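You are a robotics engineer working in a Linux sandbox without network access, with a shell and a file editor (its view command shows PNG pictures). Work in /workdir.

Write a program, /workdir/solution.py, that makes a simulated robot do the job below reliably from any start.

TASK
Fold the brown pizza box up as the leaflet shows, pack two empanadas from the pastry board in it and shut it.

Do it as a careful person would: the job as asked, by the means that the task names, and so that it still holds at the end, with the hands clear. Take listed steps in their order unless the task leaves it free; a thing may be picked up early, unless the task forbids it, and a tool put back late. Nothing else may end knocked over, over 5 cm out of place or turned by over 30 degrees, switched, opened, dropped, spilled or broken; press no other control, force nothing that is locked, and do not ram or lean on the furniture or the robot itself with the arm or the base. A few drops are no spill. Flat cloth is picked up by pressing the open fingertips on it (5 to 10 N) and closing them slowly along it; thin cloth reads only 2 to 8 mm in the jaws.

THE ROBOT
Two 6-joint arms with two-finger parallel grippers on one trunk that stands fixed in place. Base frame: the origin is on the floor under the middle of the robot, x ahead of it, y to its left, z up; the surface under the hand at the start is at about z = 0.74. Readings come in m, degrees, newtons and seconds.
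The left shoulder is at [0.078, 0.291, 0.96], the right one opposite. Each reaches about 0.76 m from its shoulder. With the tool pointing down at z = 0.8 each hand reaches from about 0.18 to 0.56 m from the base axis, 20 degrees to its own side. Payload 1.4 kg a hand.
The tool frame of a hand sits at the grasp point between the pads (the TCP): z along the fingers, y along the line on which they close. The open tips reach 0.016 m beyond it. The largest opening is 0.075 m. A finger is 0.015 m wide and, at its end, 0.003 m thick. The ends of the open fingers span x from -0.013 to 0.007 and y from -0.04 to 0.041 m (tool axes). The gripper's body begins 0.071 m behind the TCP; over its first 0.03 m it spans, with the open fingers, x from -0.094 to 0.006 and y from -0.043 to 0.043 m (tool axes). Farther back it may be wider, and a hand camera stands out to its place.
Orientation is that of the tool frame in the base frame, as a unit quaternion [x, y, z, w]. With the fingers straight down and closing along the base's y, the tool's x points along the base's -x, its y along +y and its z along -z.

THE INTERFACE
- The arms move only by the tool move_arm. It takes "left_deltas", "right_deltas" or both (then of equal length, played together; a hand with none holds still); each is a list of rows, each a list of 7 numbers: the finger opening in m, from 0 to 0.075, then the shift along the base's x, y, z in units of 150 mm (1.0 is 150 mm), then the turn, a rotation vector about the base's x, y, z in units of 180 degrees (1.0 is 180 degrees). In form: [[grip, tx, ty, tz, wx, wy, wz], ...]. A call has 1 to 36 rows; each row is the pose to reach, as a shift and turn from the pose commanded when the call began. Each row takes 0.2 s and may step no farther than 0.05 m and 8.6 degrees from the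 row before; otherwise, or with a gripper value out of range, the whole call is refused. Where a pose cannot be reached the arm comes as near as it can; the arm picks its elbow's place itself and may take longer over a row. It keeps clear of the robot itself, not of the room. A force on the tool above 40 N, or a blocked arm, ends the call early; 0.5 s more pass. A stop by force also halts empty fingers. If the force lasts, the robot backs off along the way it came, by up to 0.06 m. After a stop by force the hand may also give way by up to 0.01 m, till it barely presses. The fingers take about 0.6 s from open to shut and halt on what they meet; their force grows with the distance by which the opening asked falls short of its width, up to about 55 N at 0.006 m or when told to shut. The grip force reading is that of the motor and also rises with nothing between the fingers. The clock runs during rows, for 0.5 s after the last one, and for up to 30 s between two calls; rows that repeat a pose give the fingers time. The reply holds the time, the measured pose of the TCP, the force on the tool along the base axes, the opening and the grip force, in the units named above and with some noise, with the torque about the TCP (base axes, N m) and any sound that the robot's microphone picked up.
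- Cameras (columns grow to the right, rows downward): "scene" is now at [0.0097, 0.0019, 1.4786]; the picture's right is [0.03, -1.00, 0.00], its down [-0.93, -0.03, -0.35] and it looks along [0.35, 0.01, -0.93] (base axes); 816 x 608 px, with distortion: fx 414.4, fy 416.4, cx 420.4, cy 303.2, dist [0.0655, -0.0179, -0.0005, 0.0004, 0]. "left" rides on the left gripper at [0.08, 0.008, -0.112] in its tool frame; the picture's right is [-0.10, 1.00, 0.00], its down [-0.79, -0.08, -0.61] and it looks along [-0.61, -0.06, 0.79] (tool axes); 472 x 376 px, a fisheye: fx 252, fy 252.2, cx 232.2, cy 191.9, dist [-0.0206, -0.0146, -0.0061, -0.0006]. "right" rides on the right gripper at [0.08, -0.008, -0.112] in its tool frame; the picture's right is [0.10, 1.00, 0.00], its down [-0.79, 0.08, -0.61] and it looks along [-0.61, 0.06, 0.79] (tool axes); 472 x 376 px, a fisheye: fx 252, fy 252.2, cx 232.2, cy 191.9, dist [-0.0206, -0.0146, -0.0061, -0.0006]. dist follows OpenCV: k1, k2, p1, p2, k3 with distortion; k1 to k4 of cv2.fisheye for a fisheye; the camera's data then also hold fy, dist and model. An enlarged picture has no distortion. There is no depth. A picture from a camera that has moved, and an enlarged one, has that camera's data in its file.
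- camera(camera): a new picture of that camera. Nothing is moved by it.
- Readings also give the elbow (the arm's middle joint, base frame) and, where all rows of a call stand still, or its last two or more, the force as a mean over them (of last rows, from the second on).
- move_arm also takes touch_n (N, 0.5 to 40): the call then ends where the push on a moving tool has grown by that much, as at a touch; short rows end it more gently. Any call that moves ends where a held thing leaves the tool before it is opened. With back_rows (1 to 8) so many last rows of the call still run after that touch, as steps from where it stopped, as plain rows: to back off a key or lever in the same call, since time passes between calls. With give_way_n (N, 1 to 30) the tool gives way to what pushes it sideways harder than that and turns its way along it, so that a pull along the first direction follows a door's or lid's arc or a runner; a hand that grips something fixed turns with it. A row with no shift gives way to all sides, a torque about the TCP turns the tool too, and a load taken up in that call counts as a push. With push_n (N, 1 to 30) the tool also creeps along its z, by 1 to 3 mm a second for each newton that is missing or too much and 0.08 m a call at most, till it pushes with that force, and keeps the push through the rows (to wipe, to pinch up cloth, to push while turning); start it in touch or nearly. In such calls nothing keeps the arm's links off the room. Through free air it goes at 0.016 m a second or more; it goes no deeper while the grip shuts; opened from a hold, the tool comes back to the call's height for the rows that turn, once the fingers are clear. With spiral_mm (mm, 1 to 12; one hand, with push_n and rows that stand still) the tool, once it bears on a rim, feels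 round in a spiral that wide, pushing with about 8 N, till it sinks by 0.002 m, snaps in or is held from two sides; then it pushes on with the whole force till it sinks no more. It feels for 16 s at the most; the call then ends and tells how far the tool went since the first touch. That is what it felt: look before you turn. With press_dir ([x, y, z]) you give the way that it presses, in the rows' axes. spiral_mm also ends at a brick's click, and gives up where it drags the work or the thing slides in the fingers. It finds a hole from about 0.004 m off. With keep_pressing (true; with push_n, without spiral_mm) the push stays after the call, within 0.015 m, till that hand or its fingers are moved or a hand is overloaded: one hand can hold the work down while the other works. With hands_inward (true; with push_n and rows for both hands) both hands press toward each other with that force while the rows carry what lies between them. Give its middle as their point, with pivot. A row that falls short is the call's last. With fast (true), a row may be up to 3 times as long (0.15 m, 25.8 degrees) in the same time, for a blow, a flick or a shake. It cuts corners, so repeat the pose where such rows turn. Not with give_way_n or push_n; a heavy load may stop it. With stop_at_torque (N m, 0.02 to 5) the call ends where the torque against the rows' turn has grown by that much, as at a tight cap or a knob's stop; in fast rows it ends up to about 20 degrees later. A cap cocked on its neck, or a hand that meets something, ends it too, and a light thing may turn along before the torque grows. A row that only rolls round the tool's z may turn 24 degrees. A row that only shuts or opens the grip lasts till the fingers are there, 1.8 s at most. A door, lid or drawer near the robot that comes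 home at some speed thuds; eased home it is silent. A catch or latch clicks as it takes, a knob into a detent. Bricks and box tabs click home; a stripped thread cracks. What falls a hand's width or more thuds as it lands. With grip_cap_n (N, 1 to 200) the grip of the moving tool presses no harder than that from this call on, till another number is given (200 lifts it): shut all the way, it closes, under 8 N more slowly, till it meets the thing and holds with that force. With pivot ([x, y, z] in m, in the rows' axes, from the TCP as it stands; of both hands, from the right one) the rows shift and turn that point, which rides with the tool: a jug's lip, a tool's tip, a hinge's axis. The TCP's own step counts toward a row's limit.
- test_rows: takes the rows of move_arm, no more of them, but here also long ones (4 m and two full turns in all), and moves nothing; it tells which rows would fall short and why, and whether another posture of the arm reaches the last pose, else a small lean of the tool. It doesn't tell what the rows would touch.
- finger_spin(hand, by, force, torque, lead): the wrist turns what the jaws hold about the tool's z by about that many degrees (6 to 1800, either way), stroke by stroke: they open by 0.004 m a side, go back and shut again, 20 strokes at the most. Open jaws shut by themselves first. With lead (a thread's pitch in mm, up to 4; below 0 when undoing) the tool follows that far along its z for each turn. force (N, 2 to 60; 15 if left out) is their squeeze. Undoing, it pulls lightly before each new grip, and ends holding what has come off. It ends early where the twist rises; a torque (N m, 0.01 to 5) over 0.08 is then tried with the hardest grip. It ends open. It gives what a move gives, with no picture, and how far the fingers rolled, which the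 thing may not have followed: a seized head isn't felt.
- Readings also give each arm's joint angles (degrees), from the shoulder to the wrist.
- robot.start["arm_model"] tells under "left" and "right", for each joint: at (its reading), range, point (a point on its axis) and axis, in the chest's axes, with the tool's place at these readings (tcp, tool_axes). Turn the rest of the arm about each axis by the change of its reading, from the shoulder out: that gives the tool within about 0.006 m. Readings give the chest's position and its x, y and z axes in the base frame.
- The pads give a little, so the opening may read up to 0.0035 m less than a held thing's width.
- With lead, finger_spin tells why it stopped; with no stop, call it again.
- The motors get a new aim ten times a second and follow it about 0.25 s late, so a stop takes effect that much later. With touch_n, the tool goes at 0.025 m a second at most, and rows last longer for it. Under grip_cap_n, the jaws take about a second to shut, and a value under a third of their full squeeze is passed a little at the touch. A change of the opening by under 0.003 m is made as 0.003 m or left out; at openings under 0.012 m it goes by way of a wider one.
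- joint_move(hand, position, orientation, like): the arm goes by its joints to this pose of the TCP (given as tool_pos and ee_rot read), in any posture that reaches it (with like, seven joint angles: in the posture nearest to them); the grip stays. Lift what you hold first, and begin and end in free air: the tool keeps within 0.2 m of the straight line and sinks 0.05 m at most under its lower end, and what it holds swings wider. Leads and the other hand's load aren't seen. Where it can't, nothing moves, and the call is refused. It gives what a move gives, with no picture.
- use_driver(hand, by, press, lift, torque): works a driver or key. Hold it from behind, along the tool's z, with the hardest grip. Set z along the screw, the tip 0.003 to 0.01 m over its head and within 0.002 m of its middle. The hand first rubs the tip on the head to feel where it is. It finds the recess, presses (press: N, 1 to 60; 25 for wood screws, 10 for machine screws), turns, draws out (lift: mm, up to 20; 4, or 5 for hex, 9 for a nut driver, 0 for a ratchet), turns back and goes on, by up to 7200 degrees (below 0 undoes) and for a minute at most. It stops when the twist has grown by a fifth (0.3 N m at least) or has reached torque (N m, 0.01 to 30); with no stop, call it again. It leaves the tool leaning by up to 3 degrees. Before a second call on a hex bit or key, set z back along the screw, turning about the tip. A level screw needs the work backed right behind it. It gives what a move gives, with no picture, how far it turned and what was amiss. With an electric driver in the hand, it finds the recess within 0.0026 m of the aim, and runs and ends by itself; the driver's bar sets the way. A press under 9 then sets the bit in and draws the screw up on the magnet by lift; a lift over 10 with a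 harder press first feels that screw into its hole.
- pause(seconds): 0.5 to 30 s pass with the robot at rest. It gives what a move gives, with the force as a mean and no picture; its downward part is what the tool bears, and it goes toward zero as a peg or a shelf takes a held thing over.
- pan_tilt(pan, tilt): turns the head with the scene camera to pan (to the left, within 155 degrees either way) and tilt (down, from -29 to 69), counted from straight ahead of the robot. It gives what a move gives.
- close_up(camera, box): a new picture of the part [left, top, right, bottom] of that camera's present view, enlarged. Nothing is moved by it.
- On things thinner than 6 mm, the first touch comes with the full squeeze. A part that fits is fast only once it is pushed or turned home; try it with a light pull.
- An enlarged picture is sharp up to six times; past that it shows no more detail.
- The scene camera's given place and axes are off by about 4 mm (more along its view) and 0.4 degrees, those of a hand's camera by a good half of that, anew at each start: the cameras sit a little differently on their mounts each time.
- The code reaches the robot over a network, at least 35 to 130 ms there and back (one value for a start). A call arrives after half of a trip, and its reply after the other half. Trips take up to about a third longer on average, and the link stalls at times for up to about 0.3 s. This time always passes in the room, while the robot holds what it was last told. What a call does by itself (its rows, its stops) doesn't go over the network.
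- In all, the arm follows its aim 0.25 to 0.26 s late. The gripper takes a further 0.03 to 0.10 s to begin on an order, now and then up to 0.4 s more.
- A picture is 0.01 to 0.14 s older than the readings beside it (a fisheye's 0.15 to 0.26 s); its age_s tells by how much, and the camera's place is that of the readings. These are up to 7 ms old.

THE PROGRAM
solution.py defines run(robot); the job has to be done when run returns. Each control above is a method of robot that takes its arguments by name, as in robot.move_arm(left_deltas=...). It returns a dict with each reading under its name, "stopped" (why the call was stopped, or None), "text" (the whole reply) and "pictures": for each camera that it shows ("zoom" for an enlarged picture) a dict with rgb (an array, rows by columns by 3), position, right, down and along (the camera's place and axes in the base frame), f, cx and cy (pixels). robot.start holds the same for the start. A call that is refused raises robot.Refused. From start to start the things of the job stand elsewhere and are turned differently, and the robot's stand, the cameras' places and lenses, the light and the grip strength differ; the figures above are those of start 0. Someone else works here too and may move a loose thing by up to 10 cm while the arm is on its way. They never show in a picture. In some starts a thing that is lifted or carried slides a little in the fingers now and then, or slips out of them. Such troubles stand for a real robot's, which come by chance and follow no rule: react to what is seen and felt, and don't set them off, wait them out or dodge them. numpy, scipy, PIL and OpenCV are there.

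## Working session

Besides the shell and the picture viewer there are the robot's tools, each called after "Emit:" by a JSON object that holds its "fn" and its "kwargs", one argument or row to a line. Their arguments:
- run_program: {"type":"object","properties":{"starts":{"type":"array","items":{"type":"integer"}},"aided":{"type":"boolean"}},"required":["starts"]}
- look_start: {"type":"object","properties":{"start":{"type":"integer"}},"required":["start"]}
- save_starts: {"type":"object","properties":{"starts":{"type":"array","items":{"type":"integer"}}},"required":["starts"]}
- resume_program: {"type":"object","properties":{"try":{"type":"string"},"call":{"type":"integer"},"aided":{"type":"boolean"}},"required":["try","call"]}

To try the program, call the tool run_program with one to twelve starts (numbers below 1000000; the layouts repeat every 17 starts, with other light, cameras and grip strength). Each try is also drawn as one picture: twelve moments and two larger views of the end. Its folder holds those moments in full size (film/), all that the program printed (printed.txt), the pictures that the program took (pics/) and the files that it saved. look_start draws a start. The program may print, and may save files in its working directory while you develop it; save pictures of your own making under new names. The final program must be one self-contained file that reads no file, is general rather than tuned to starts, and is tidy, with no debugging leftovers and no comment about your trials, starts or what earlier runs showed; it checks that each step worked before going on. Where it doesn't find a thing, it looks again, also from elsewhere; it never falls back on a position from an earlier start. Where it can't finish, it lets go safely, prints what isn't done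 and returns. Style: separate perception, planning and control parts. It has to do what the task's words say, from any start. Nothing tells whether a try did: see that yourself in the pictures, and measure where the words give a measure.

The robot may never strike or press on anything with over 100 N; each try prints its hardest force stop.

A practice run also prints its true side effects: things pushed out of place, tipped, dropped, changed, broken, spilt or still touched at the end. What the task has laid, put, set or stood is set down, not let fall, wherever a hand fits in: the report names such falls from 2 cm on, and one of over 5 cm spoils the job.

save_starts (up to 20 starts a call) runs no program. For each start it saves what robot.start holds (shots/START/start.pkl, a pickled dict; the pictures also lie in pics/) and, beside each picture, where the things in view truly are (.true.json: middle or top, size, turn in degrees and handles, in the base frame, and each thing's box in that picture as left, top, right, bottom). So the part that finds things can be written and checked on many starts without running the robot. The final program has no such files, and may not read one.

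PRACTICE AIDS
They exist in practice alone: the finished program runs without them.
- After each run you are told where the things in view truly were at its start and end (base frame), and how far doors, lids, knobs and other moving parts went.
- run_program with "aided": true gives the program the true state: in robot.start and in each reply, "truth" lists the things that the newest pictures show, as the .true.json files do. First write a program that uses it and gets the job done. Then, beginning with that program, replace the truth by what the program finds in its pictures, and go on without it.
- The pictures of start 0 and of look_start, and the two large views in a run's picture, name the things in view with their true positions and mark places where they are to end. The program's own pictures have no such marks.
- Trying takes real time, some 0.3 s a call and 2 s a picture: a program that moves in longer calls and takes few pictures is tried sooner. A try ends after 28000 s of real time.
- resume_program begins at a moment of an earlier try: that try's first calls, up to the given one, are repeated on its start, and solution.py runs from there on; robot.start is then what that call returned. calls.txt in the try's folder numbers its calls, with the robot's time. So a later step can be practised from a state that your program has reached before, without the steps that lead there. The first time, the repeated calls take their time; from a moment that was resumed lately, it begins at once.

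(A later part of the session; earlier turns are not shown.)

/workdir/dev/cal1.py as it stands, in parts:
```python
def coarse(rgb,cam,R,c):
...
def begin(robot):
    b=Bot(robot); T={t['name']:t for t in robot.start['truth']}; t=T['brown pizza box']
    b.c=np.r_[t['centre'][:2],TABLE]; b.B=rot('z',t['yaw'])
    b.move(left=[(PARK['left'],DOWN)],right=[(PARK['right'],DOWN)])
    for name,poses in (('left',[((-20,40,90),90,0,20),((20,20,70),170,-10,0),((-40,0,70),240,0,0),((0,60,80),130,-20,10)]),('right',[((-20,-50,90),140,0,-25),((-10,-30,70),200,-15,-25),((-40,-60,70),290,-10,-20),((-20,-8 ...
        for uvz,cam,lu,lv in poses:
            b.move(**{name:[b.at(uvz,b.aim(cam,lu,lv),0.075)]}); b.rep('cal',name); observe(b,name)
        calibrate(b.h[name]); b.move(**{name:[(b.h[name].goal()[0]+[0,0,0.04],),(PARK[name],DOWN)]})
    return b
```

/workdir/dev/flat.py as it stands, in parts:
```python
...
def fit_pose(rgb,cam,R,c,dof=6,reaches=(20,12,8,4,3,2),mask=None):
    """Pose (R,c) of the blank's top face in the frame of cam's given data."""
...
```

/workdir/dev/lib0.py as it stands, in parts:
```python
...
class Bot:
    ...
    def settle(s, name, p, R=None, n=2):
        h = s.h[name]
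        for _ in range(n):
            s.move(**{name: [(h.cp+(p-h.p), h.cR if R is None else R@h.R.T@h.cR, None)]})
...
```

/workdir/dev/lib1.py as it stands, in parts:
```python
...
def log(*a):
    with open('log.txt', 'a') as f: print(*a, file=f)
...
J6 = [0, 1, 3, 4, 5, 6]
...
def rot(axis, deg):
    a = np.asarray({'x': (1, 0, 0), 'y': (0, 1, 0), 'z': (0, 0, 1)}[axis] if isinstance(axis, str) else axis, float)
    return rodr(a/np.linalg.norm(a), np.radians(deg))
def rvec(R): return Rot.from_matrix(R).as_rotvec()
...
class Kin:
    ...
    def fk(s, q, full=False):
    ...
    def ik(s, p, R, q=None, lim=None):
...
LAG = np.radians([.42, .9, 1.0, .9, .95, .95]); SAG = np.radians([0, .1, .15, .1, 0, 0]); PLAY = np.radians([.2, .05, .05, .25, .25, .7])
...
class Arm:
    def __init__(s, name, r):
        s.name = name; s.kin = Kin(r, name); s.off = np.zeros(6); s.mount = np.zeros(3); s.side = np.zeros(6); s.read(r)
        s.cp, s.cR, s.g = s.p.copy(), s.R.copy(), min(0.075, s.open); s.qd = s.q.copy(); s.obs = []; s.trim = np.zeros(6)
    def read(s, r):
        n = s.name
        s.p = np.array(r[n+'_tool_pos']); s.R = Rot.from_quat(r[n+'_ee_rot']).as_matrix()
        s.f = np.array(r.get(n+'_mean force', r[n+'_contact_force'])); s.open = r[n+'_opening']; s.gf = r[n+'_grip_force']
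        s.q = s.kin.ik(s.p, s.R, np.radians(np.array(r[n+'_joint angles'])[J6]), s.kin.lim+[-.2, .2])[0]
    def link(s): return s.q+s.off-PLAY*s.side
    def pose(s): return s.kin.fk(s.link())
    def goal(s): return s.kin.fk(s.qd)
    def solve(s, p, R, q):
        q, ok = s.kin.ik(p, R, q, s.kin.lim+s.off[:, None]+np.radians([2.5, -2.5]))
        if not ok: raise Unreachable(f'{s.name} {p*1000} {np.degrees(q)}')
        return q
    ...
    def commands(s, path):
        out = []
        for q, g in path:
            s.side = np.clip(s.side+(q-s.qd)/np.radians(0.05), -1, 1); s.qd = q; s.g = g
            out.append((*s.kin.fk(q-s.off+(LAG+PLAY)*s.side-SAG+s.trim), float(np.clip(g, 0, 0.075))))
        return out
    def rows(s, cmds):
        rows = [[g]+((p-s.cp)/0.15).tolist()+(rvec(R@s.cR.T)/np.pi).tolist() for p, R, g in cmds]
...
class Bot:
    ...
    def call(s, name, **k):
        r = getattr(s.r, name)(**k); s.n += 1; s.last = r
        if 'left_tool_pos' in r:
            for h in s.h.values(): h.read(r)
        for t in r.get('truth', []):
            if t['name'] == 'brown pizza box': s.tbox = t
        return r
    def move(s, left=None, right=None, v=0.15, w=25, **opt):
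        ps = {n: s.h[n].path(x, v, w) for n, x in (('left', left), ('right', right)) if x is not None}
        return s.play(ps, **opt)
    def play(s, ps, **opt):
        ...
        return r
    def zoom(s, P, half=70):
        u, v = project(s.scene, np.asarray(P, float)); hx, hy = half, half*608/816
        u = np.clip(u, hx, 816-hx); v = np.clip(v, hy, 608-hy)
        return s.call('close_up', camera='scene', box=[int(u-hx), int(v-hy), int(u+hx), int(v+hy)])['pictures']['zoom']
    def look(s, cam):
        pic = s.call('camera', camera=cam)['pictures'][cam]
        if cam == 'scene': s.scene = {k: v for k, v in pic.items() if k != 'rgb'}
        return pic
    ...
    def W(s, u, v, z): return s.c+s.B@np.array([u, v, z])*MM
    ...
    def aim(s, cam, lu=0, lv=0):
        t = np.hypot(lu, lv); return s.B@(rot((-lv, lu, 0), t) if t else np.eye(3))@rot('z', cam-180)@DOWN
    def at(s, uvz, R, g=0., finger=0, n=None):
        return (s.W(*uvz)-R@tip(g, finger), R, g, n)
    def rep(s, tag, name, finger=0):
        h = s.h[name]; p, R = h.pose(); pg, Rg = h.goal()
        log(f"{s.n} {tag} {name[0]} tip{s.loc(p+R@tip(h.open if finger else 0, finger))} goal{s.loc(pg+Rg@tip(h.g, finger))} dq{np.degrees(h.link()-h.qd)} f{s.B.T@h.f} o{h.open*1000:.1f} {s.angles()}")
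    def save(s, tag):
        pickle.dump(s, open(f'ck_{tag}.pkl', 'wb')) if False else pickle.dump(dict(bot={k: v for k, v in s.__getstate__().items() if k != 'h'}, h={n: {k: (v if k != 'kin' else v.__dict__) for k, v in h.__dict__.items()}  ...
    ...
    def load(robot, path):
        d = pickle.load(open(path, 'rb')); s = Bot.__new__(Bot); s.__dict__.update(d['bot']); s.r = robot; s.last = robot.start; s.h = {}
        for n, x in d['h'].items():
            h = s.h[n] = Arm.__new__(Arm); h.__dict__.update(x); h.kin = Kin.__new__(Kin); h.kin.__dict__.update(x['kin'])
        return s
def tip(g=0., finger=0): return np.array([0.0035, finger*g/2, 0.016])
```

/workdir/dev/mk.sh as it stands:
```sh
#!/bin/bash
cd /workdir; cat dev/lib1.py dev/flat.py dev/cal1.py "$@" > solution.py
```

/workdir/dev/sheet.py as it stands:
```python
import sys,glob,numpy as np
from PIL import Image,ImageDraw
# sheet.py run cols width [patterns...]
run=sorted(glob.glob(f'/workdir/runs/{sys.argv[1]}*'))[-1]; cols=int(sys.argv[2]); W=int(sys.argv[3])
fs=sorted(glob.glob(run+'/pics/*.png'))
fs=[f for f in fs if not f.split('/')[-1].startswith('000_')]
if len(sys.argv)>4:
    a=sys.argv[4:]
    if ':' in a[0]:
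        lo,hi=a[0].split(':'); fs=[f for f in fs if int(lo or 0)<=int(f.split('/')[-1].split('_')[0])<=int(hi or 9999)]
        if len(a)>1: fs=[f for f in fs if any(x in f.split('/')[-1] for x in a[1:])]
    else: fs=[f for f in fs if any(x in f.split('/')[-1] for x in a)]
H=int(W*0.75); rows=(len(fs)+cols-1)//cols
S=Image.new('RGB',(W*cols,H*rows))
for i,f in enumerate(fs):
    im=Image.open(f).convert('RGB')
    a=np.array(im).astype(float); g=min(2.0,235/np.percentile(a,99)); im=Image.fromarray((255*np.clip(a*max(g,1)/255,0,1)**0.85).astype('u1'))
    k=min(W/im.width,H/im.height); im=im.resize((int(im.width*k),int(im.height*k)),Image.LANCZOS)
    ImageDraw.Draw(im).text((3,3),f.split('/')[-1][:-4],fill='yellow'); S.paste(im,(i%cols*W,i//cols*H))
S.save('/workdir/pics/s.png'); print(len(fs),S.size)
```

View /workdir/pics/s.png

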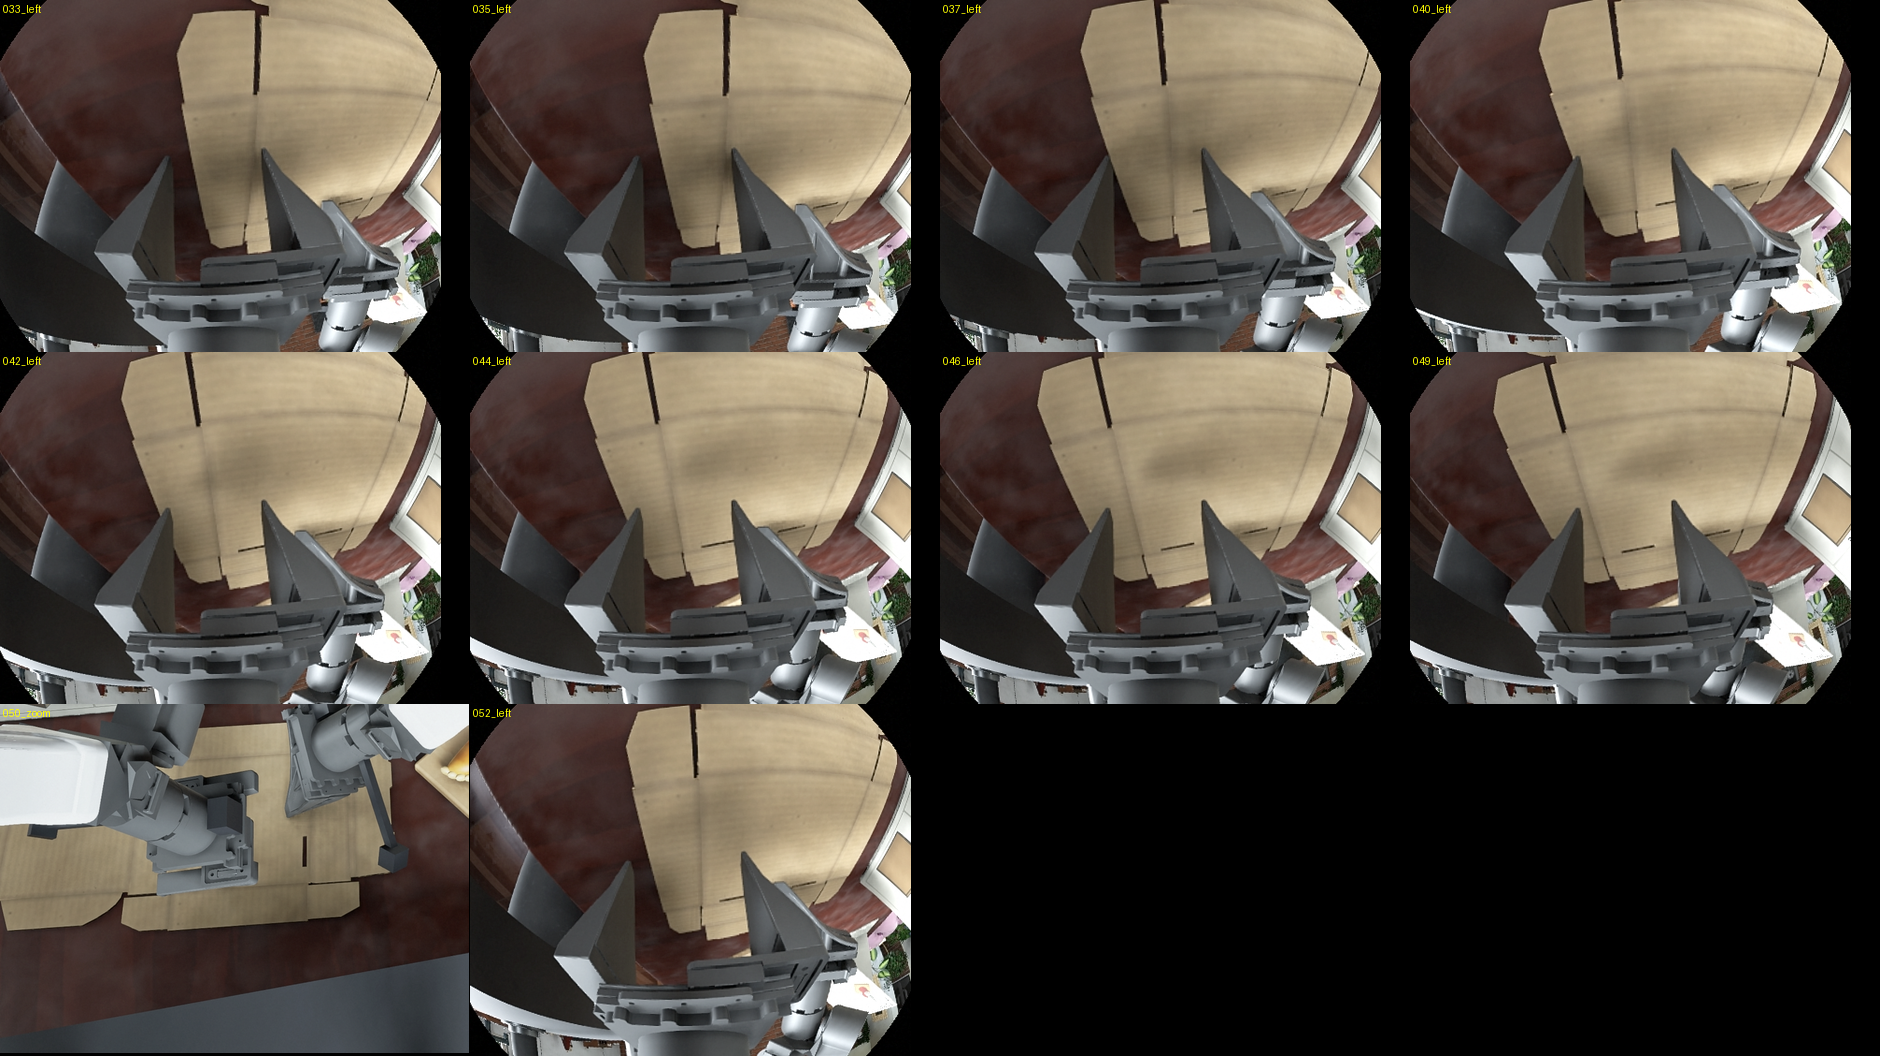

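```bash
cd /workdir; cat > dev/an5.py <<'E'
exec(open('dev/lib1.py').read())
np.set_printoptions(precision=2)
import glob
X=[]
D=pickle.load(open('dev/calib.pkl','rb'))
def feats(K,q):
    p,R,J,P=K.fk(q,True); A=J[3:].T
    pts=[(P[1]+P[2])/2,P[2],(P[2]+P[3])/2,P[3],P[4],p+R@[-0.04,0,-0.11]]; m=[1.0,0.5,0.6,0.4,0.4,0.9]; first=[1,1,2,2,3,5]
    return np.array([sum(mm*9.8*np.cross(x-P[i],[0,0,-1.])@A[i] for x,mm,f in zip(pts,m,first) if f>=i) for i in range(6)])
for run,d in D.items():
    for name in ('left','right'):
        K=Kin(d['start'],name); L=[l for l in d['log'] if l['name']==name]; prev=None
        sh=np.mean([l['p']-l['cp'] for l in L],0) if name=='right' else 0
        if name=='right': sh[2]=0.0045; continue
        for l in L:
            q=np.radians(l['q'][J6]); qc=K.ik(l['cp']+sh,l['cR'],q)[0]
            if prev is not None: X.append((np.degrees(q-qc),np.degrees(q-prev),feats(K,q)))
            prev=q
for f in glob.glob('runs/006*/log.pkl'):
    d=pickle.load(open(f,'rb'))
    for n in ('left','right'):
        K=Kin(d['start'],n); prev=None
        for l in d['log']:
            q=np.radians(l[n]['q'][J6])
            if prev is not None: X.append((np.degrees(q-l[n]['qc']),np.degrees(q-prev),feats(K,q)))
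            prev=q
E,M,Gq=map(np.array,zip(*X))
for j in range(6):
    k=np.abs(M[:,j])>0.8; s=np.sign(M[k,j]); g=Gq[k,j]
    A=np.c_[-s,-s*np.abs(g),np.ones(k.sum()),g]; x=np.linalg.solve(A.T@A+0.05*np.eye(4),A.T@E[k,j]); print(j,k.sum(),'g range',g.min().round(1),g.max().round(1),x,np.std(E[k,j]-A@x).round(2))
E
python3 dev/an5.py
```

```text
0 74 g range 0.0 0.0 [ 0.39  0.   -0.03  0.  ] 0.12
1 67 g range 4.9 9.4 [ 0.87  0.02 -0.62  0.15] 0.51
2 72 g range 3.9 5.5 [-1.21  0.4  -2.18  0.42] 0.49
3 63 g range -0.0 0.6 [ 0.41  1.21  0.31 -0.54] 0.3
4 60 g range -0.2 0.1 [ 0.92  0.59 -0.06  0.42] 0.14
5 69 g range -0.0 0.0 [ 1.05  0.4  -0.    0.1 ] 0.26
```

```bash
cd /workdir; python3 - <<'E'
s=open('dev/lib1.py').read()
s=s.replace("""            out.append((*s.kin.fk(q-s.off+(LAG+PLAY)*s.side-SAG+s.trim), float(np.clip(g, 0, 0.075))))
        return out
""","""            out.append((*s.kin.fk(q-s.off+(s.lag(q)+PLAY)*s.side-SAG), float(np.clip(g, 0, 0.075))))
        return out
    def load(s, q):
        p, R, J, P = s.kin.fk(q, True)
        pts = np.array([(P[1]+P[2])/2, P[2], (P[2]+P[3])/2, P[3], P[4], p+R@[-0.04, 0, -0.11]]); m = np.array([1.0, 0.5, 0.6, 0.4, 0.4, 0.9]); first = np.array([1, 1, 2, 2, 3, 5])
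        return np.array([9.8*(m*(first >= i))@(np.cross(pts-P[i], [0, 0, -1.])@J[3:, i]) for i in range(6)])
    def lag(s, q):
        ex = np.where(s.side > 0, s.extra[0], s.extra[1])
        return np.radians([.42, 0, 0, .6, .9, .95]+np.array([0, .17, .19, .5, .5, 0])*np.abs(s.load(q)))+ex
""").replace("s.trim = np.zeros(6)","s.extra = np.zeros((2, 6))")
s=s.replace("    def zoom(s, P","""    def settle(s, name, tol=1.2, n=3):
        h = s.h[name]
        for it in range(n):
            e = h.qd-h.link(); (p, R), (pg, Rg) = h.pose(), h.goal()
            if it == 0:
                with open('fr.txt', 'a') as f: print(name, *np.r_[h.load(h.qd), h.side, np.degrees(h.lag(h.qd)+e*h.side)].round(3), file=f)
            if np.linalg.norm(p-pg) < tol*MM and np.linalg.norm(rvec(R@Rg.T)) < 0.012: break
            for j in range(6):
                if abs(e[j]) < np.radians([.08, .08, .1, .15, .15, .3][j]): continue
                if abs(h.side[j]) == 1: h.extra[int(h.side[j] < 0), j] = np.clip(h.extra[int(h.side[j] < 0), j]+0.8*e[j]*h.side[j], -0.012, 0.02)
                if e[j]*h.side[j] > 0 or abs(e[j]) > np.radians([.15, .15, .2, .3, .3, .6][j]): h.side[j] = np.sign(e[j])
            s.play({name: [(h.qd, h.g)]*2})
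    def zoom(s, P""")
open('dev/lib1.py','w').write(s)
s=open('dev/cal1.py').read()
s=s.replace("; b.rep('cal',name); observe","; b.settle(name,n=1); observe")
open('dev/cal1.py','w').write(s)
E
cat > dev/e5.py <<'E'
def run(robot):
    b=begin(robot); b.save('cal')
    # pinch-lift of the far side with the left hand; A on the base, B outside
    R0=b.aim(90,0,10); fB=1 if (b.B.T@R0[:,1])[0]>0 else -1
    uA=73; g=0.060
    R0=b.aim(90,2,10)
    b.move(left=[b.at((uA,20,60),R0,g,-fB),b.at((uA,20,12),R0,g,-fB)]); b.rep('hover','left',-fB); b.settle('left'); b.rep('settled','left',-fB); b.look('left')
    b.move(left=[b.at((uA,20,-2),R0,g,-fB)],v=0.03); b.rep('down','left',-fB); b.rep('down','left',fB); b.look('left')
    b.save('down')
    g=0.048
    b.move(left=[b.at((uA,20,-2),R0,g,-fB,4),(None,None,None,3)],grip_cap_n=6); b.rep('shut','left',-fB); b.rep('shut','left',fB);  b.look('left')
    for a in (10,20,30,40):
        b.move(left=[b.at((uA,20,-3),b.B@rot('y',-a)@b.B.T@R0,g,-fB)],w=10); b.look('left'); b.rep(f'A{a}','left',-fB); b.rep(f'B{a}','left',fB)
    b.zoom(b.W(80,0,20),100)
    b.move(left=[b.at((uA,20,6),b.h['left'].goal()[1],0.075,-fB,5)]); b.look('left'); b.rep(f'rel','left',-fB)
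    b.call('pause',seconds=5); b.rep('5s','left',-fB)
E
dev/mk.sh dev/e5.py; python3 dev/dry.py 16 2>&1 | tail -5
```

```text
dry ok 29 calls 64 s
```

Emit:
{"fn": "run_program", "kwargs": {
  "starts": [16],
  "aided": true
}}

```text
start 16: the program ran to its end; ended at 81 s after 43 calls; force stops 0; side effects: empanada box is still touched; picture: runs/009_start16/film.png
truly, at the start (base frame, m): brown pizza box middle [0.387, 0.152, 0.741], turned -6.0 degrees; empanada middle [0.333, -0.188, 0.769], turned 117.0 degrees; brown pizza box inside top [0.387, 0.153, 0.743], turned -6.0 degrees; empanada middle [0.41, -0.136, 0.769], turned 129.0 degrees; pastry board middle [0.372, -0.162, 0.747], turned 124.0 degrees; brown pizza box left side middle [0.285, 0.163, 0.741], turned to 0.0 degrees (shut 90.0, open 0.0); brown pizza box left front ear middle [0.274, 0.063, 0.741], turned to -0.0 degrees (shut 90.0, open 0.0); brown pizza box front wall middle [0.377, 0.054, 0.741], turned to -0.0 degrees (shut 90.0, open 0.0); brown pizza box wall top middle [0.374, 0.029, 0.741], turned to -0.0 degrees (shut 90.0, open 0.0); brown pizza box inner wall middle [0.372, 0.005, 0.741], turned to 0.0 degrees (shut 90.0, open 0.0); brown pizza box left back ear middle [0.295, 0.26, 0.741], turned to 0.0 degrees (shut 90.0, open 0.0); brown pizza box back wall middle [0.398, 0.249, 0.741], turned to -0.0 degrees (shut 90.0, open 0.0); brown pizza box right side middle [0.49, 0.141, 0.741], turned to 0.0 degrees (shut 90.0, open 0.0); brown pizza box right front ear middle [0.479, 0.041, 0.741], turned to -0.0 degrees (shut 90.0, open 0.0); brown pizza box right back ear middle [0.5, 0.238, 0.741], turned to 0.0 degrees (shut 90.0, open 0.0); brown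 pizza box left lid wing middle [0.315, 0.354, 0.741], turned to 0.0 degrees (shut 90.0, open 0.0)
truly, at the end (base frame, m): brown pizza box middle [0.392, 0.151, 0.741], turned -6.0 degrees; empanada middle [0.333, -0.188, 0.769], turned 117.0 degrees; brown pizza box inside top [0.392, 0.152, 0.743], turned -6.0 degrees; empanada middle [0.41, -0.136, 0.769], turned 129.0 degrees; brown pizza box right side middle [0.494, 0.14, 0.742], turned to 0.0 degrees (shut 90.0, open 0.0); brown pizza box right back ear middle [0.504, 0.237, 0.742], turned to 0.0 degrees (shut 90.0, open 0.0); brown pizza box right front ear middle [0.484, 0.04, 0.742], turned to 0.0 degrees (shut 90.0, open 0.0); brown pizza box back wall middle [0.402, 0.248, 0.741], turned to -0.0 degrees (shut 90.0, open 0.0); brown pizza box front wall middle [0.382, 0.053, 0.742], turned to 0.0 degrees (shut 90.0, open 0.0); brown pizza box wall top middle [0.379, 0.028, 0.742], turned to 0.0 degrees (shut 90.0, open 0.0); brown pizza box right lid wing middle [0.504, 0.334, 0.742], turned to 0.0 degrees (shut 90.0, open 0.0); leaflet middle [0.651, 0.243, 0.873], turned -94.0 degrees; brown pizza box inner wall middle [0.377, 0.004, 0.742], turned to -0.0 degrees (shut 90.0, open 0.0); brown pizza box left side middle [0.289, 0.161, 0.742], turned to 0.0 degrees (shut 90.0, open 0.0); brown pizza box lid middle [0.411, 0.341, 0.741], turned to 0.0 degrees (shut 90.0, open 0.0); brown pizza box left back ear middle [0.299, 0.258, 0.742], turned to 0.0 degrees (shut 90.0, open 0.0)
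truly, parts that move: brown pizza box left side turns from 90 (shut) to 0 (open) degrees: 0 at the start, 0 to 0 on the way, 0 at the end; brown pizza box left front ear turns from 90 (shut) to 0 (open) degrees: -0 at the start, -0 to -0 on the way, -0 at the end; brown pizza box front wall turns from 90 (shut) to 0 (open) degrees: -0 at the start, -0 to -0 on the way, 0 at the end; brown pizza box wall top turns from 90 (shut) to 0 (open) degrees: -0 at the start, -0 to -0 on the way, 0 at the end; brown pizza box inner wall turns from 90 (shut) to 0 (open) degrees: 0 at the start, 0 to 0 on the way, -0 at the end; brown pizza box left back ear turns from 90 (shut) to 0 (open) degrees: 0 at the start, 0 to 0 on the way, 0 at the end; brown pizza box back wall turns from 90 (shut) to 0 (open) degrees: -0 at the start, -0 to -0 on the way, -0 at the end; brown pizza box right side turns from 90 (shut) to 0 (open) degrees: 0 at the start, 0 to 0 on the way, 0 at the end
```

```bash
cd /workdir; cut -d'|' -f1 runs/009*/log.txt; python3 dev/sheet.py 009 5 380 22:
```

```text
left off [ 1.  -0.2  0.   0.   2.4  0.3] mount [ 3.   2.5 -2.5] rms [0.8 0.7 0.5 0.4 0.8 1. ] [159, 181, 172, 192]
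right off [-0.3  2.  -2.9  3.2  2.  -4.3] mount [4.9 3.1 0.2] rms [0.3 0.6 0.6 0.8 0.7 1.9] [188, 175, 193, 201]
CHECKPOINT cal call 23
24 hover l tip[72.  18.5 10.6] goal[73. 20. 12.] dq[ 0.1  0.3 -0.2  0.2 -0.2 -0.2] f[-0.  -0.7  3.7] o60.0  
26 settled l tip[73.7 19.2 12.1] goal[73. 20. 12.] dq[ 0.  -0.2  0.4 -0.5 -0.2 -0.2] f[-11.3   0.5   0.7] o60.0  
28 down l tip[73.3 19.7  4.4] goal[73. 20. -2.] dq[ 0.  -0.8 -0.1  0.8 -0.1 -0.3] f[-0.9 -0.6  5.1] o60.0  
28 down l tip[133.3  19.1   2.4] goal[132.9  19.8  -4.1] dq[ 0.  -0.8 -0.1  0.8 -0.1 -0.3] f[-0.9 -0.6  5.1] o60.0  
CHECKPOINT down call 29
30 shut l tip[77.4 20.   4.9] goal[73. 20. -2.] dq[-0.2 -0.8 -0.2  0.2 -0.1  0.1] f[ 9.7  0.2 -0.1] o47.2  
30 shut l tip[124.6  20.1   3.9] goal[121.   19.9  -3.7] dq[-0.2 -0.8 -0.2  0.2 -0.1  0.1] f[ 9.7  0.2 -0.1] o47.2  
33 A10 l tip[77.6 19.2  4.5] goal[73. 20. -3.] dq[ 0.1 -0.6 -0.9  0.9  0.4 -0. ] f[ 7.1 -1.3 -0.1] o47.2  
33 B10 l tip[124.3  19.   11.5] goal[120.5  19.9   3.7] dq[ 0.1 -0.6 -0.9  0.9  0.4 -0. ] f[ 7.1 -1.3 -0.1] o47.2  
35 A20 l tip[77.7 19.4  5. ] goal[73. 20. -3.] dq[ 0.  -0.6 -1.1  1.4  0.3  0.1] f[ 5.7 -0.6  0.6] o47.2  
35 B20 l tip[122.5  19.3  19.9] goal[118.6  19.9  11.8] dq[ 0.  -0.6 -1.1  1.4  0.3  0.1] f[ 5.7 -0.6  0.6] o47.2  
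37 A30 l tip[78.  18.9  5.3] goal[73. 20. -3.] dq[-0.  -0.9 -0.9  1.1  0.2  0.7] f[ 3.3 -1.9  1. ] o47.2  
37 B30 l tip[119.5  19.5  27.9] goal[115.4  19.9  19.5] dq[-0.  -0.9 -0.9  1.1  0.2  0.7] f[ 3.3 -1.9  1. ] o47.2  
39 A40 l tip[79.7 18.5  5.4] goal[73. 20. -3.] dq[ 0.1 -0.8 -0.5  0.1  0.4 -0.1] f[-2.2 -0.   5.9] o47.2  
39 B40 l tip[116.3  18.5  35.3] goal[110.8  19.9  26.6] dq[ 0.1 -0.8 -0.5  0.1  0.4 -0.1] f[-2.2 -0.   5.9] o47.2  
42 rel l tip[75.9 18.5  6.9] goal[73. 20.  6.] dq[ 0.2  0.2 -0.  -0.9  0.1 -0.5] f[-0.9 -0.8 -4.8] o74.8  
43 5s l tip[75.8 18.6  6.8] goal[73. 20.  6.] dq[ 0.2  0.2  0.  -0.9  0.1 -0.5] f[-0.9 -1.3 -4.5] o74.8  
12 (1900, 855)
```

View /workdir/pics/s.png

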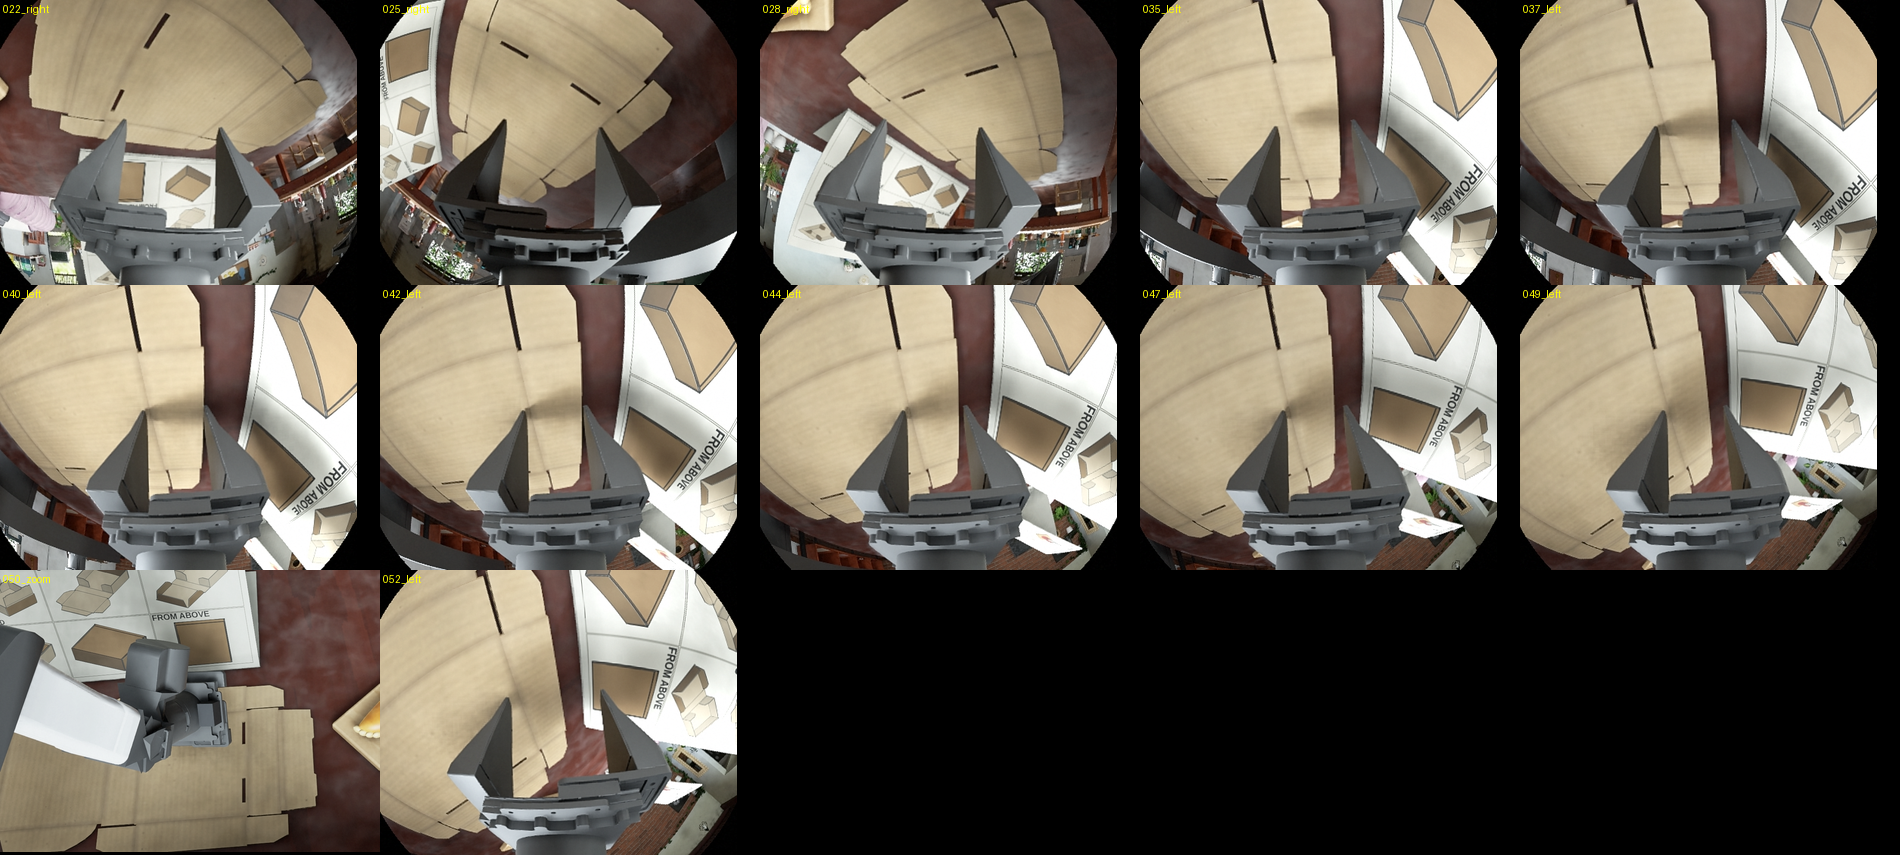

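```bash
cd /workdir; cat > dev/crop.py <<'E'
import sys,glob,numpy as np,cv2
from PIL import Image
run=sorted(glob.glob(f'/workdir/runs/{sys.argv[1]}*'))[-1]; x0,y0,x1,y1,k,cols=map(int,sys.argv[2:8]); ims=[]
for n in sys.argv[8:]:
    f=glob.glob(f'{run}/pics/{int(n):03d}_*.png')[0]; a=np.array(Image.open(f).convert('RGB'))[y0:y1,x0:x1]
    a=(255*(a/255.)**0.7).astype('u1'); a=cv2.resize(a,None,fx=k,fy=k,interpolation=cv2.INTER_CUBIC); cv2.putText(a,n,(3,15),0,0.5,(255,255,0)); ims.append(a)
while len(ims)%cols: ims.append(ims[0]*0)
Image.fromarray(np.vstack([np.hstack(ims[i:i+cols]) for i in range(0,len(ims),cols)])).save('/workdir/pics/s.png')
E
python3 dev/crop.py 009 170 135 310 205 4 3 37 40 42
```

```text
(no output)
```

View /workdir/pics/s.png

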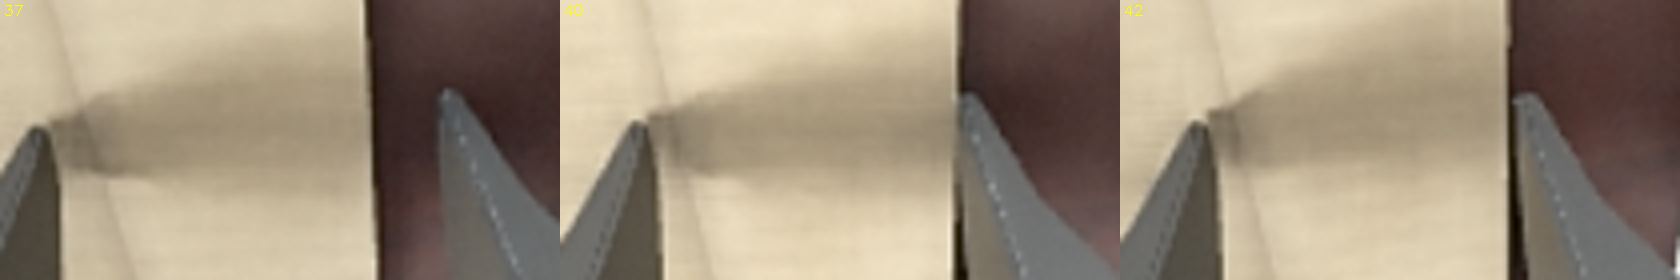

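```bash
cd /workdir; cat > dev/e5.py <<'E'
def run(robot):
    b=Bot.load(robot,'/workdir/runs/009_start16/ck_cal.pkl')
    R0=b.aim(90,0,10); fB=1 if (b.B.T@R0[:,1])[0]>0 else -1
    a=22; g=0.072; v=-10
    def tilt(t): return b.B@rot('y',-t)@b.B.T@R0
    b.move(left=[b.at((81.5-a,v,60),tilt(-2.7),g,-fB),b.at((81.5-a,v,10),tilt(-2.7),g,-fB)]); b.settle('left'); b.rep('settled','left',-fB)
    b.move(left=[b.at((81.5-a,v,-3),tilt(-2.7),g,-fB)],v=0.03); b.rep('down','left',-fB); b.rep('down','left',fB); b.look('left')
    b.save('down')
    g=0.060
    b.move(left=[b.at((81.5-a+5,v,-3),tilt(-2.7),g,-fB,4),(None,None,None,2)],grip_cap_n=200); b.look('left'); b.rep('shut','left',-fB); b.rep('shut','left',fB)
    for ph in (12,24,36,48):
        a=17-ph/8; x=a+43.2*np.cos(np.radians(ph)); z=43.2*np.sin(np.radians(ph)); g=np.hypot(x,z)*MM
        b.move(left=[b.at((81.5-a,v,-3),tilt(np.degrees(np.arctan2(z-2,x))),g,-fB,4)]); b.look('left'); b.rep(f'A{ph}','left',-fB); b.rep(f'B{ph}','left',fB)
    b.move(left=[b.at((81.5-a-8,v,8),b.h['left'].goal()[1],0.075,-fB,5)]); b.look('left'); b.rep(f'rel','left',-fB)
    b.call('pause',seconds=5); b.rep('5s','left',-fB)
E
dev/mk.sh dev/e5.py; python3 dev/dry.py 16 2>&1 | tail -5
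```

```text
dry ok 16 calls 16 s
```

Emit:
{"fn": "resume_program", "kwargs": {
  "try": "runs/009_start16",
  "call": 23,
  "aided": true
}}

```text
start 16: the program ran to its end; ended at 80 s after 19 calls; force stops 0; side effects: none; picture: runs/010_start16/film.png
truly, at the start (base frame, m): brown pizza box middle [0.387, 0.152, 0.741], turned -6.0 degrees; empanada middle [0.333, -0.188, 0.769], turned 117.0 degrees; brown pizza box inside top [0.387, 0.153, 0.743], turned -6.0 degrees; empanada middle [0.41, -0.136, 0.769], turned 129.0 degrees; pastry board middle [0.372, -0.162, 0.747], turned 124.0 degrees; brown pizza box left side middle [0.285, 0.163, 0.741], turned to 0.0 degrees (shut 90.0, open 0.0); brown pizza box left front ear middle [0.274, 0.063, 0.741], turned to -0.0 degrees (shut 90.0, open 0.0); brown pizza box front wall middle [0.377, 0.054, 0.741], turned to -0.0 degrees (shut 90.0, open 0.0); brown pizza box wall top middle [0.374, 0.029, 0.741], turned to -0.0 degrees (shut 90.0, open 0.0); brown pizza box inner wall middle [0.372, 0.005, 0.741], turned to 0.0 degrees (shut 90.0, open 0.0); brown pizza box left back ear middle [0.295, 0.26, 0.741], turned to 0.0 degrees (shut 90.0, open 0.0); brown pizza box back wall middle [0.398, 0.249, 0.741], turned to -0.0 degrees (shut 90.0, open 0.0); brown pizza box right side middle [0.49, 0.141, 0.741], turned to 0.0 degrees (shut 90.0, open 0.0); brown pizza box right front ear middle [0.479, 0.041, 0.741], turned to -0.0 degrees (shut 90.0, open 0.0); brown pizza box right back ear middle [0.5, 0.238, 0.741], turned to 0.0 degrees (shut 90.0, open 0.0); brown pizza box left lid wing middle [0.315, 0.354, 0.741], turned to 0.0 degrees (shut 90.0, open 0.0)
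truly, at the end (base frame, m): brown pizza box middle [0.392, 0.15, 0.742], turned -6.0 degrees; empanada middle [0.333, -0.188, 0.769], turned 117.0 degrees; brown pizza box inside top [0.392, 0.152, 0.743], turned -6.0 degrees; empanada middle [0.41, -0.136, 0.769], turned 129.0 degrees; brown pizza box right side middle [0.495, 0.14, 0.742], turned to 0.0 degrees (shut 90.0, open 0.0); brown pizza box right front ear middle [0.485, 0.041, 0.742], turned to 0.0 degrees (shut 90.0, open 0.0); brown pizza box right back ear middle [0.504, 0.238, 0.742], turned to 0.0 degrees (shut 90.0, open 0.0); brown pizza box front wall middle [0.382, 0.052, 0.742], turned to 0.0 degrees (shut 90.0, open 0.0); brown pizza box back wall middle [0.401, 0.248, 0.742], turned to 0.0 degrees (shut 90.0, open 0.0); brown pizza box wall top middle [0.38, 0.028, 0.742], turned to -0.0 degrees (shut 90.0, open 0.0); brown pizza box inner wall middle [0.378, 0.003, 0.742], turned to -0.0 degrees (shut 90.0, open 0.0); brown pizza box left side middle [0.289, 0.16, 0.742], turned to 0.0 degrees (shut 90.0, open 0.0); brown pizza box right lid wing middle [0.503, 0.334, 0.742], turned to 0.0 degrees (shut 90.0, open 0.0); leaflet middle [0.651, 0.243, 0.873], turned -94.0 degrees; brown pizza box left front ear middle [0.28, 0.06, 0.742], turned to 0.0 degrees (shut 90.0, open 0.0); brown pizza box left back ear middle [0.299, 0.257, 0.742], turned to 0.0 degrees (shut 90.0, open 0.0)
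truly, parts that move: brown pizza box left side turns from 90 (shut) to 0 (open) degrees: 0 at the start, 0 to 0 on the way, 0 at the end; brown pizza box left front ear turns from 90 (shut) to 0 (open) degrees: -0 at the start, -0 to -0 on the way, 0 at the end; brown pizza box front wall turns from 90 (shut) to 0 (open) degrees: -0 at the start, -0 to -0 on the way, 0 at the end; brown pizza box wall top turns from 90 (shut) to 0 (open) degrees: -0 at the start, -0 to -0 on the way, -0 at the end; brown pizza box inner wall turns from 90 (shut) to 0 (open) degrees: 0 at the start, 0 to 0 on the way, -0 at the end; brown pizza box left back ear turns from 90 (shut) to 0 (open) degrees: 0 at the start, 0 to 0 on the way, 0 at the end; brown pizza box back wall turns from 90 (shut) to 0 (open) degrees: -0 at the start, -0 to -0 on the way, 0 at the end; brown pizza box right side turns from 90 (shut) to 0 (open) degrees: 0 at the start, 0 to 0 on the way, 0 at the end
```

```bash
cd /workdir; cut -d'|' -f1 runs/010*/log.txt; python3 dev/sheet.py 010 4 380 
```

```text
27 settled l tip[60.3 -9.9 11.9] goal[ 59.5 -10.   10. ] dq[-0.1 -0.3 -0.   0.1 -0.2 -0.2] f[ 9.5 -3.  -2.4] o72.0  
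28 down l tip[60.3 -9.4  4.7] goal[ 59.5 -10.   -3. ] dq[-0.1 -0.9 -0.2  0.9 -0.2 -0.4] f[-1.9 -1.2  6.9] o72.0  
28 down l tip[132.2  -9.7   1.5] goal[131.4 -10.   -6.4] dq[-0.1 -0.9 -0.2  0.9 -0.2 -0.4] f[-1.9 -1.2  6.9] o72.0  
CHECKPOINT down call 29
31 shut l tip[66.1 -9.3  5.1] goal[ 64.5 -10.   -3. ] dq[-0.2 -1.  -0.2  0.9 -0.3 -0.8] f[ 5.7 -1.3 -0.6] o60.4  
31 shut l tip[126.5  -9.9   2.6] goal[124.4 -10.   -5.8] dq[-0.2 -1.  -0.2  0.9 -0.3 -0.8] f[ 5.7 -1.3 -0.6] o60.4  
33 A12 l tip[66.8 -9.5  4.9] goal[ 66. -10.  -3.] dq[ 0.1 -0.8 -0.6  1.6  0.5  0.3] f[ 7.5 -0.9  0.6] o57.2  
33 B12 l tip[123.6  -9.3  11.7] goal[124. -10.   4.] dq[ 0.1 -0.8 -0.6  1.6  0.5  0.3] f[ 7.5 -0.9  0.6] o57.2  
35 A24 l tip[66.7 -9.7  4.9] goal[ 67.5 -10.   -3. ] dq[ 0.  -1.  -0.5  1.8  0.2  0.1] f[ 5.2 -1.2  0.8] o57.6  
35 B24 l tip[122.1  -9.6  20.8] goal[121.5 -10.   12.7] dq[ 0.  -1.  -0.5  1.8  0.2  0.1] f[ 5.2 -1.2  0.8] o57.6  
37 A36 l tip[68.7 -9.9  5.4] goal[ 69. -10.  -3.] dq[ 0.2 -1.3 -0.4  1.8  0.6  0.5] f[ 3.4 -1.6  3.2] o54.4  
37 B36 l tip[117.5  -9.6  29.4] goal[117.3 -10.   20.8] dq[ 0.2 -1.3 -0.4  1.8  0.6  0.5] f[ 3.4 -1.6  3.2] o54.4  
39 A48 l tip[ 74.5 -11.9   5.8] goal[ 70.5 -10.   -3. ] dq[ 0.2 -1.1 -0.7  1.4  0.4 -0.1] f[ 3.3 -1.  -1.5] o51.2  
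39 B48 l tip[115.1 -12.1  37. ] goal[111.4 -10.   27.8] dq[ 0.2 -1.1 -0.7  1.4  0.4 -0.1] f[ 3.3 -1.  -1.5] o51.2  
41 rel l tip[63.9 -8.8  8.8] goal[ 62.5 -10.    8. ] dq[ 0.2  0.1 -0.  -0.3  0.8 -0.6] f[ 1.2 -1.6 -4.1] o75.2  
42 5s l tip[63.3 -8.5  8.5] goal[ 62.5 -10.    8. ] dq[ 0.1  0.  -0.  -0.1  0.6 -0.6] f[ 0.2 -1.5 -4.7] o75.2  
7 (1520, 570)
```

View /workdir/pics/s.png

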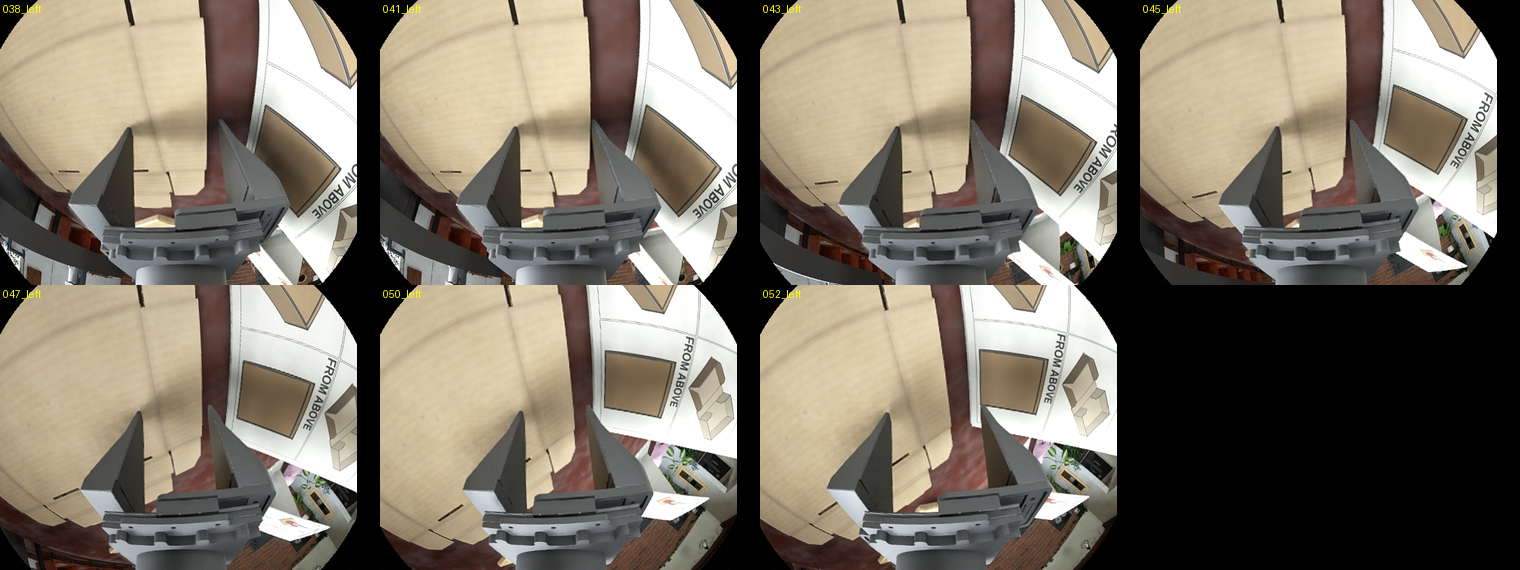

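```bash
cd /workdir; python3 dev/crop.py 010 150 135 310 205 4 3 38 41 43; cat > dev/an6.py <<'E'
import sys,json,glob
for f in ('lib1','flat','cal1'): exec(open(f'dev/{f}.py').read())
from PIL import Image
run=sorted(glob.glob(f'runs/{sys.argv[1]}*'))[-1]
CAM={'left':(np.array([0.08,0.008,-0.112]),np.array([[-0.10,1,0],[-0.79,-0.08,-0.61],[-0.61,-0.06,0.79]]))}
for n in sys.argv[2:]:
    f=glob.glob(f'{run}/pics/{int(n):03d}_*.png')[0]; cam=json.load(open(f[:-3]+'json')); rgb=np.array(Image.open(f).convert('RGB'))
    R,c=coarse(rgb,cam,rot('z',-6),np.array([0.39,0.151,0.743])); R,c,i=fit_pose(rgb,cam,R,c,6,(8,6,4,3,2))
    A=np.array([cam['right'],cam['down'],cam['along']]); Rt=Rot.from_matrix(A.T@CAM['left'][1]).as_matrix(); p=np.array(cam['position'])-Rt@(CAM['left'][0]+np.array([3,2.5,-2.5])*MM)
    print(n,i['n'],'mid tip',R.T@(p+Rt@tip()-c)*1000+[0,0,3],'y axis',np.round(R.T@Rt[:,1],3))
E
python3 dev/an6.py 010 38 41 43 45
```

```text
38 116 mid tip [97.2 -8.1  2.9] y axis [ 1. -0. -0.]
41 118 mid tip [94.4 -8.6  2.9] y axis [ 1. -0. -0.]
43 118 mid tip [92.4 -7.7  7.5] y axis [1.  0.  0.1]
45 116 mid tip [91.2 -7.6 12.2] y axis [1.  0.  0.3]
```

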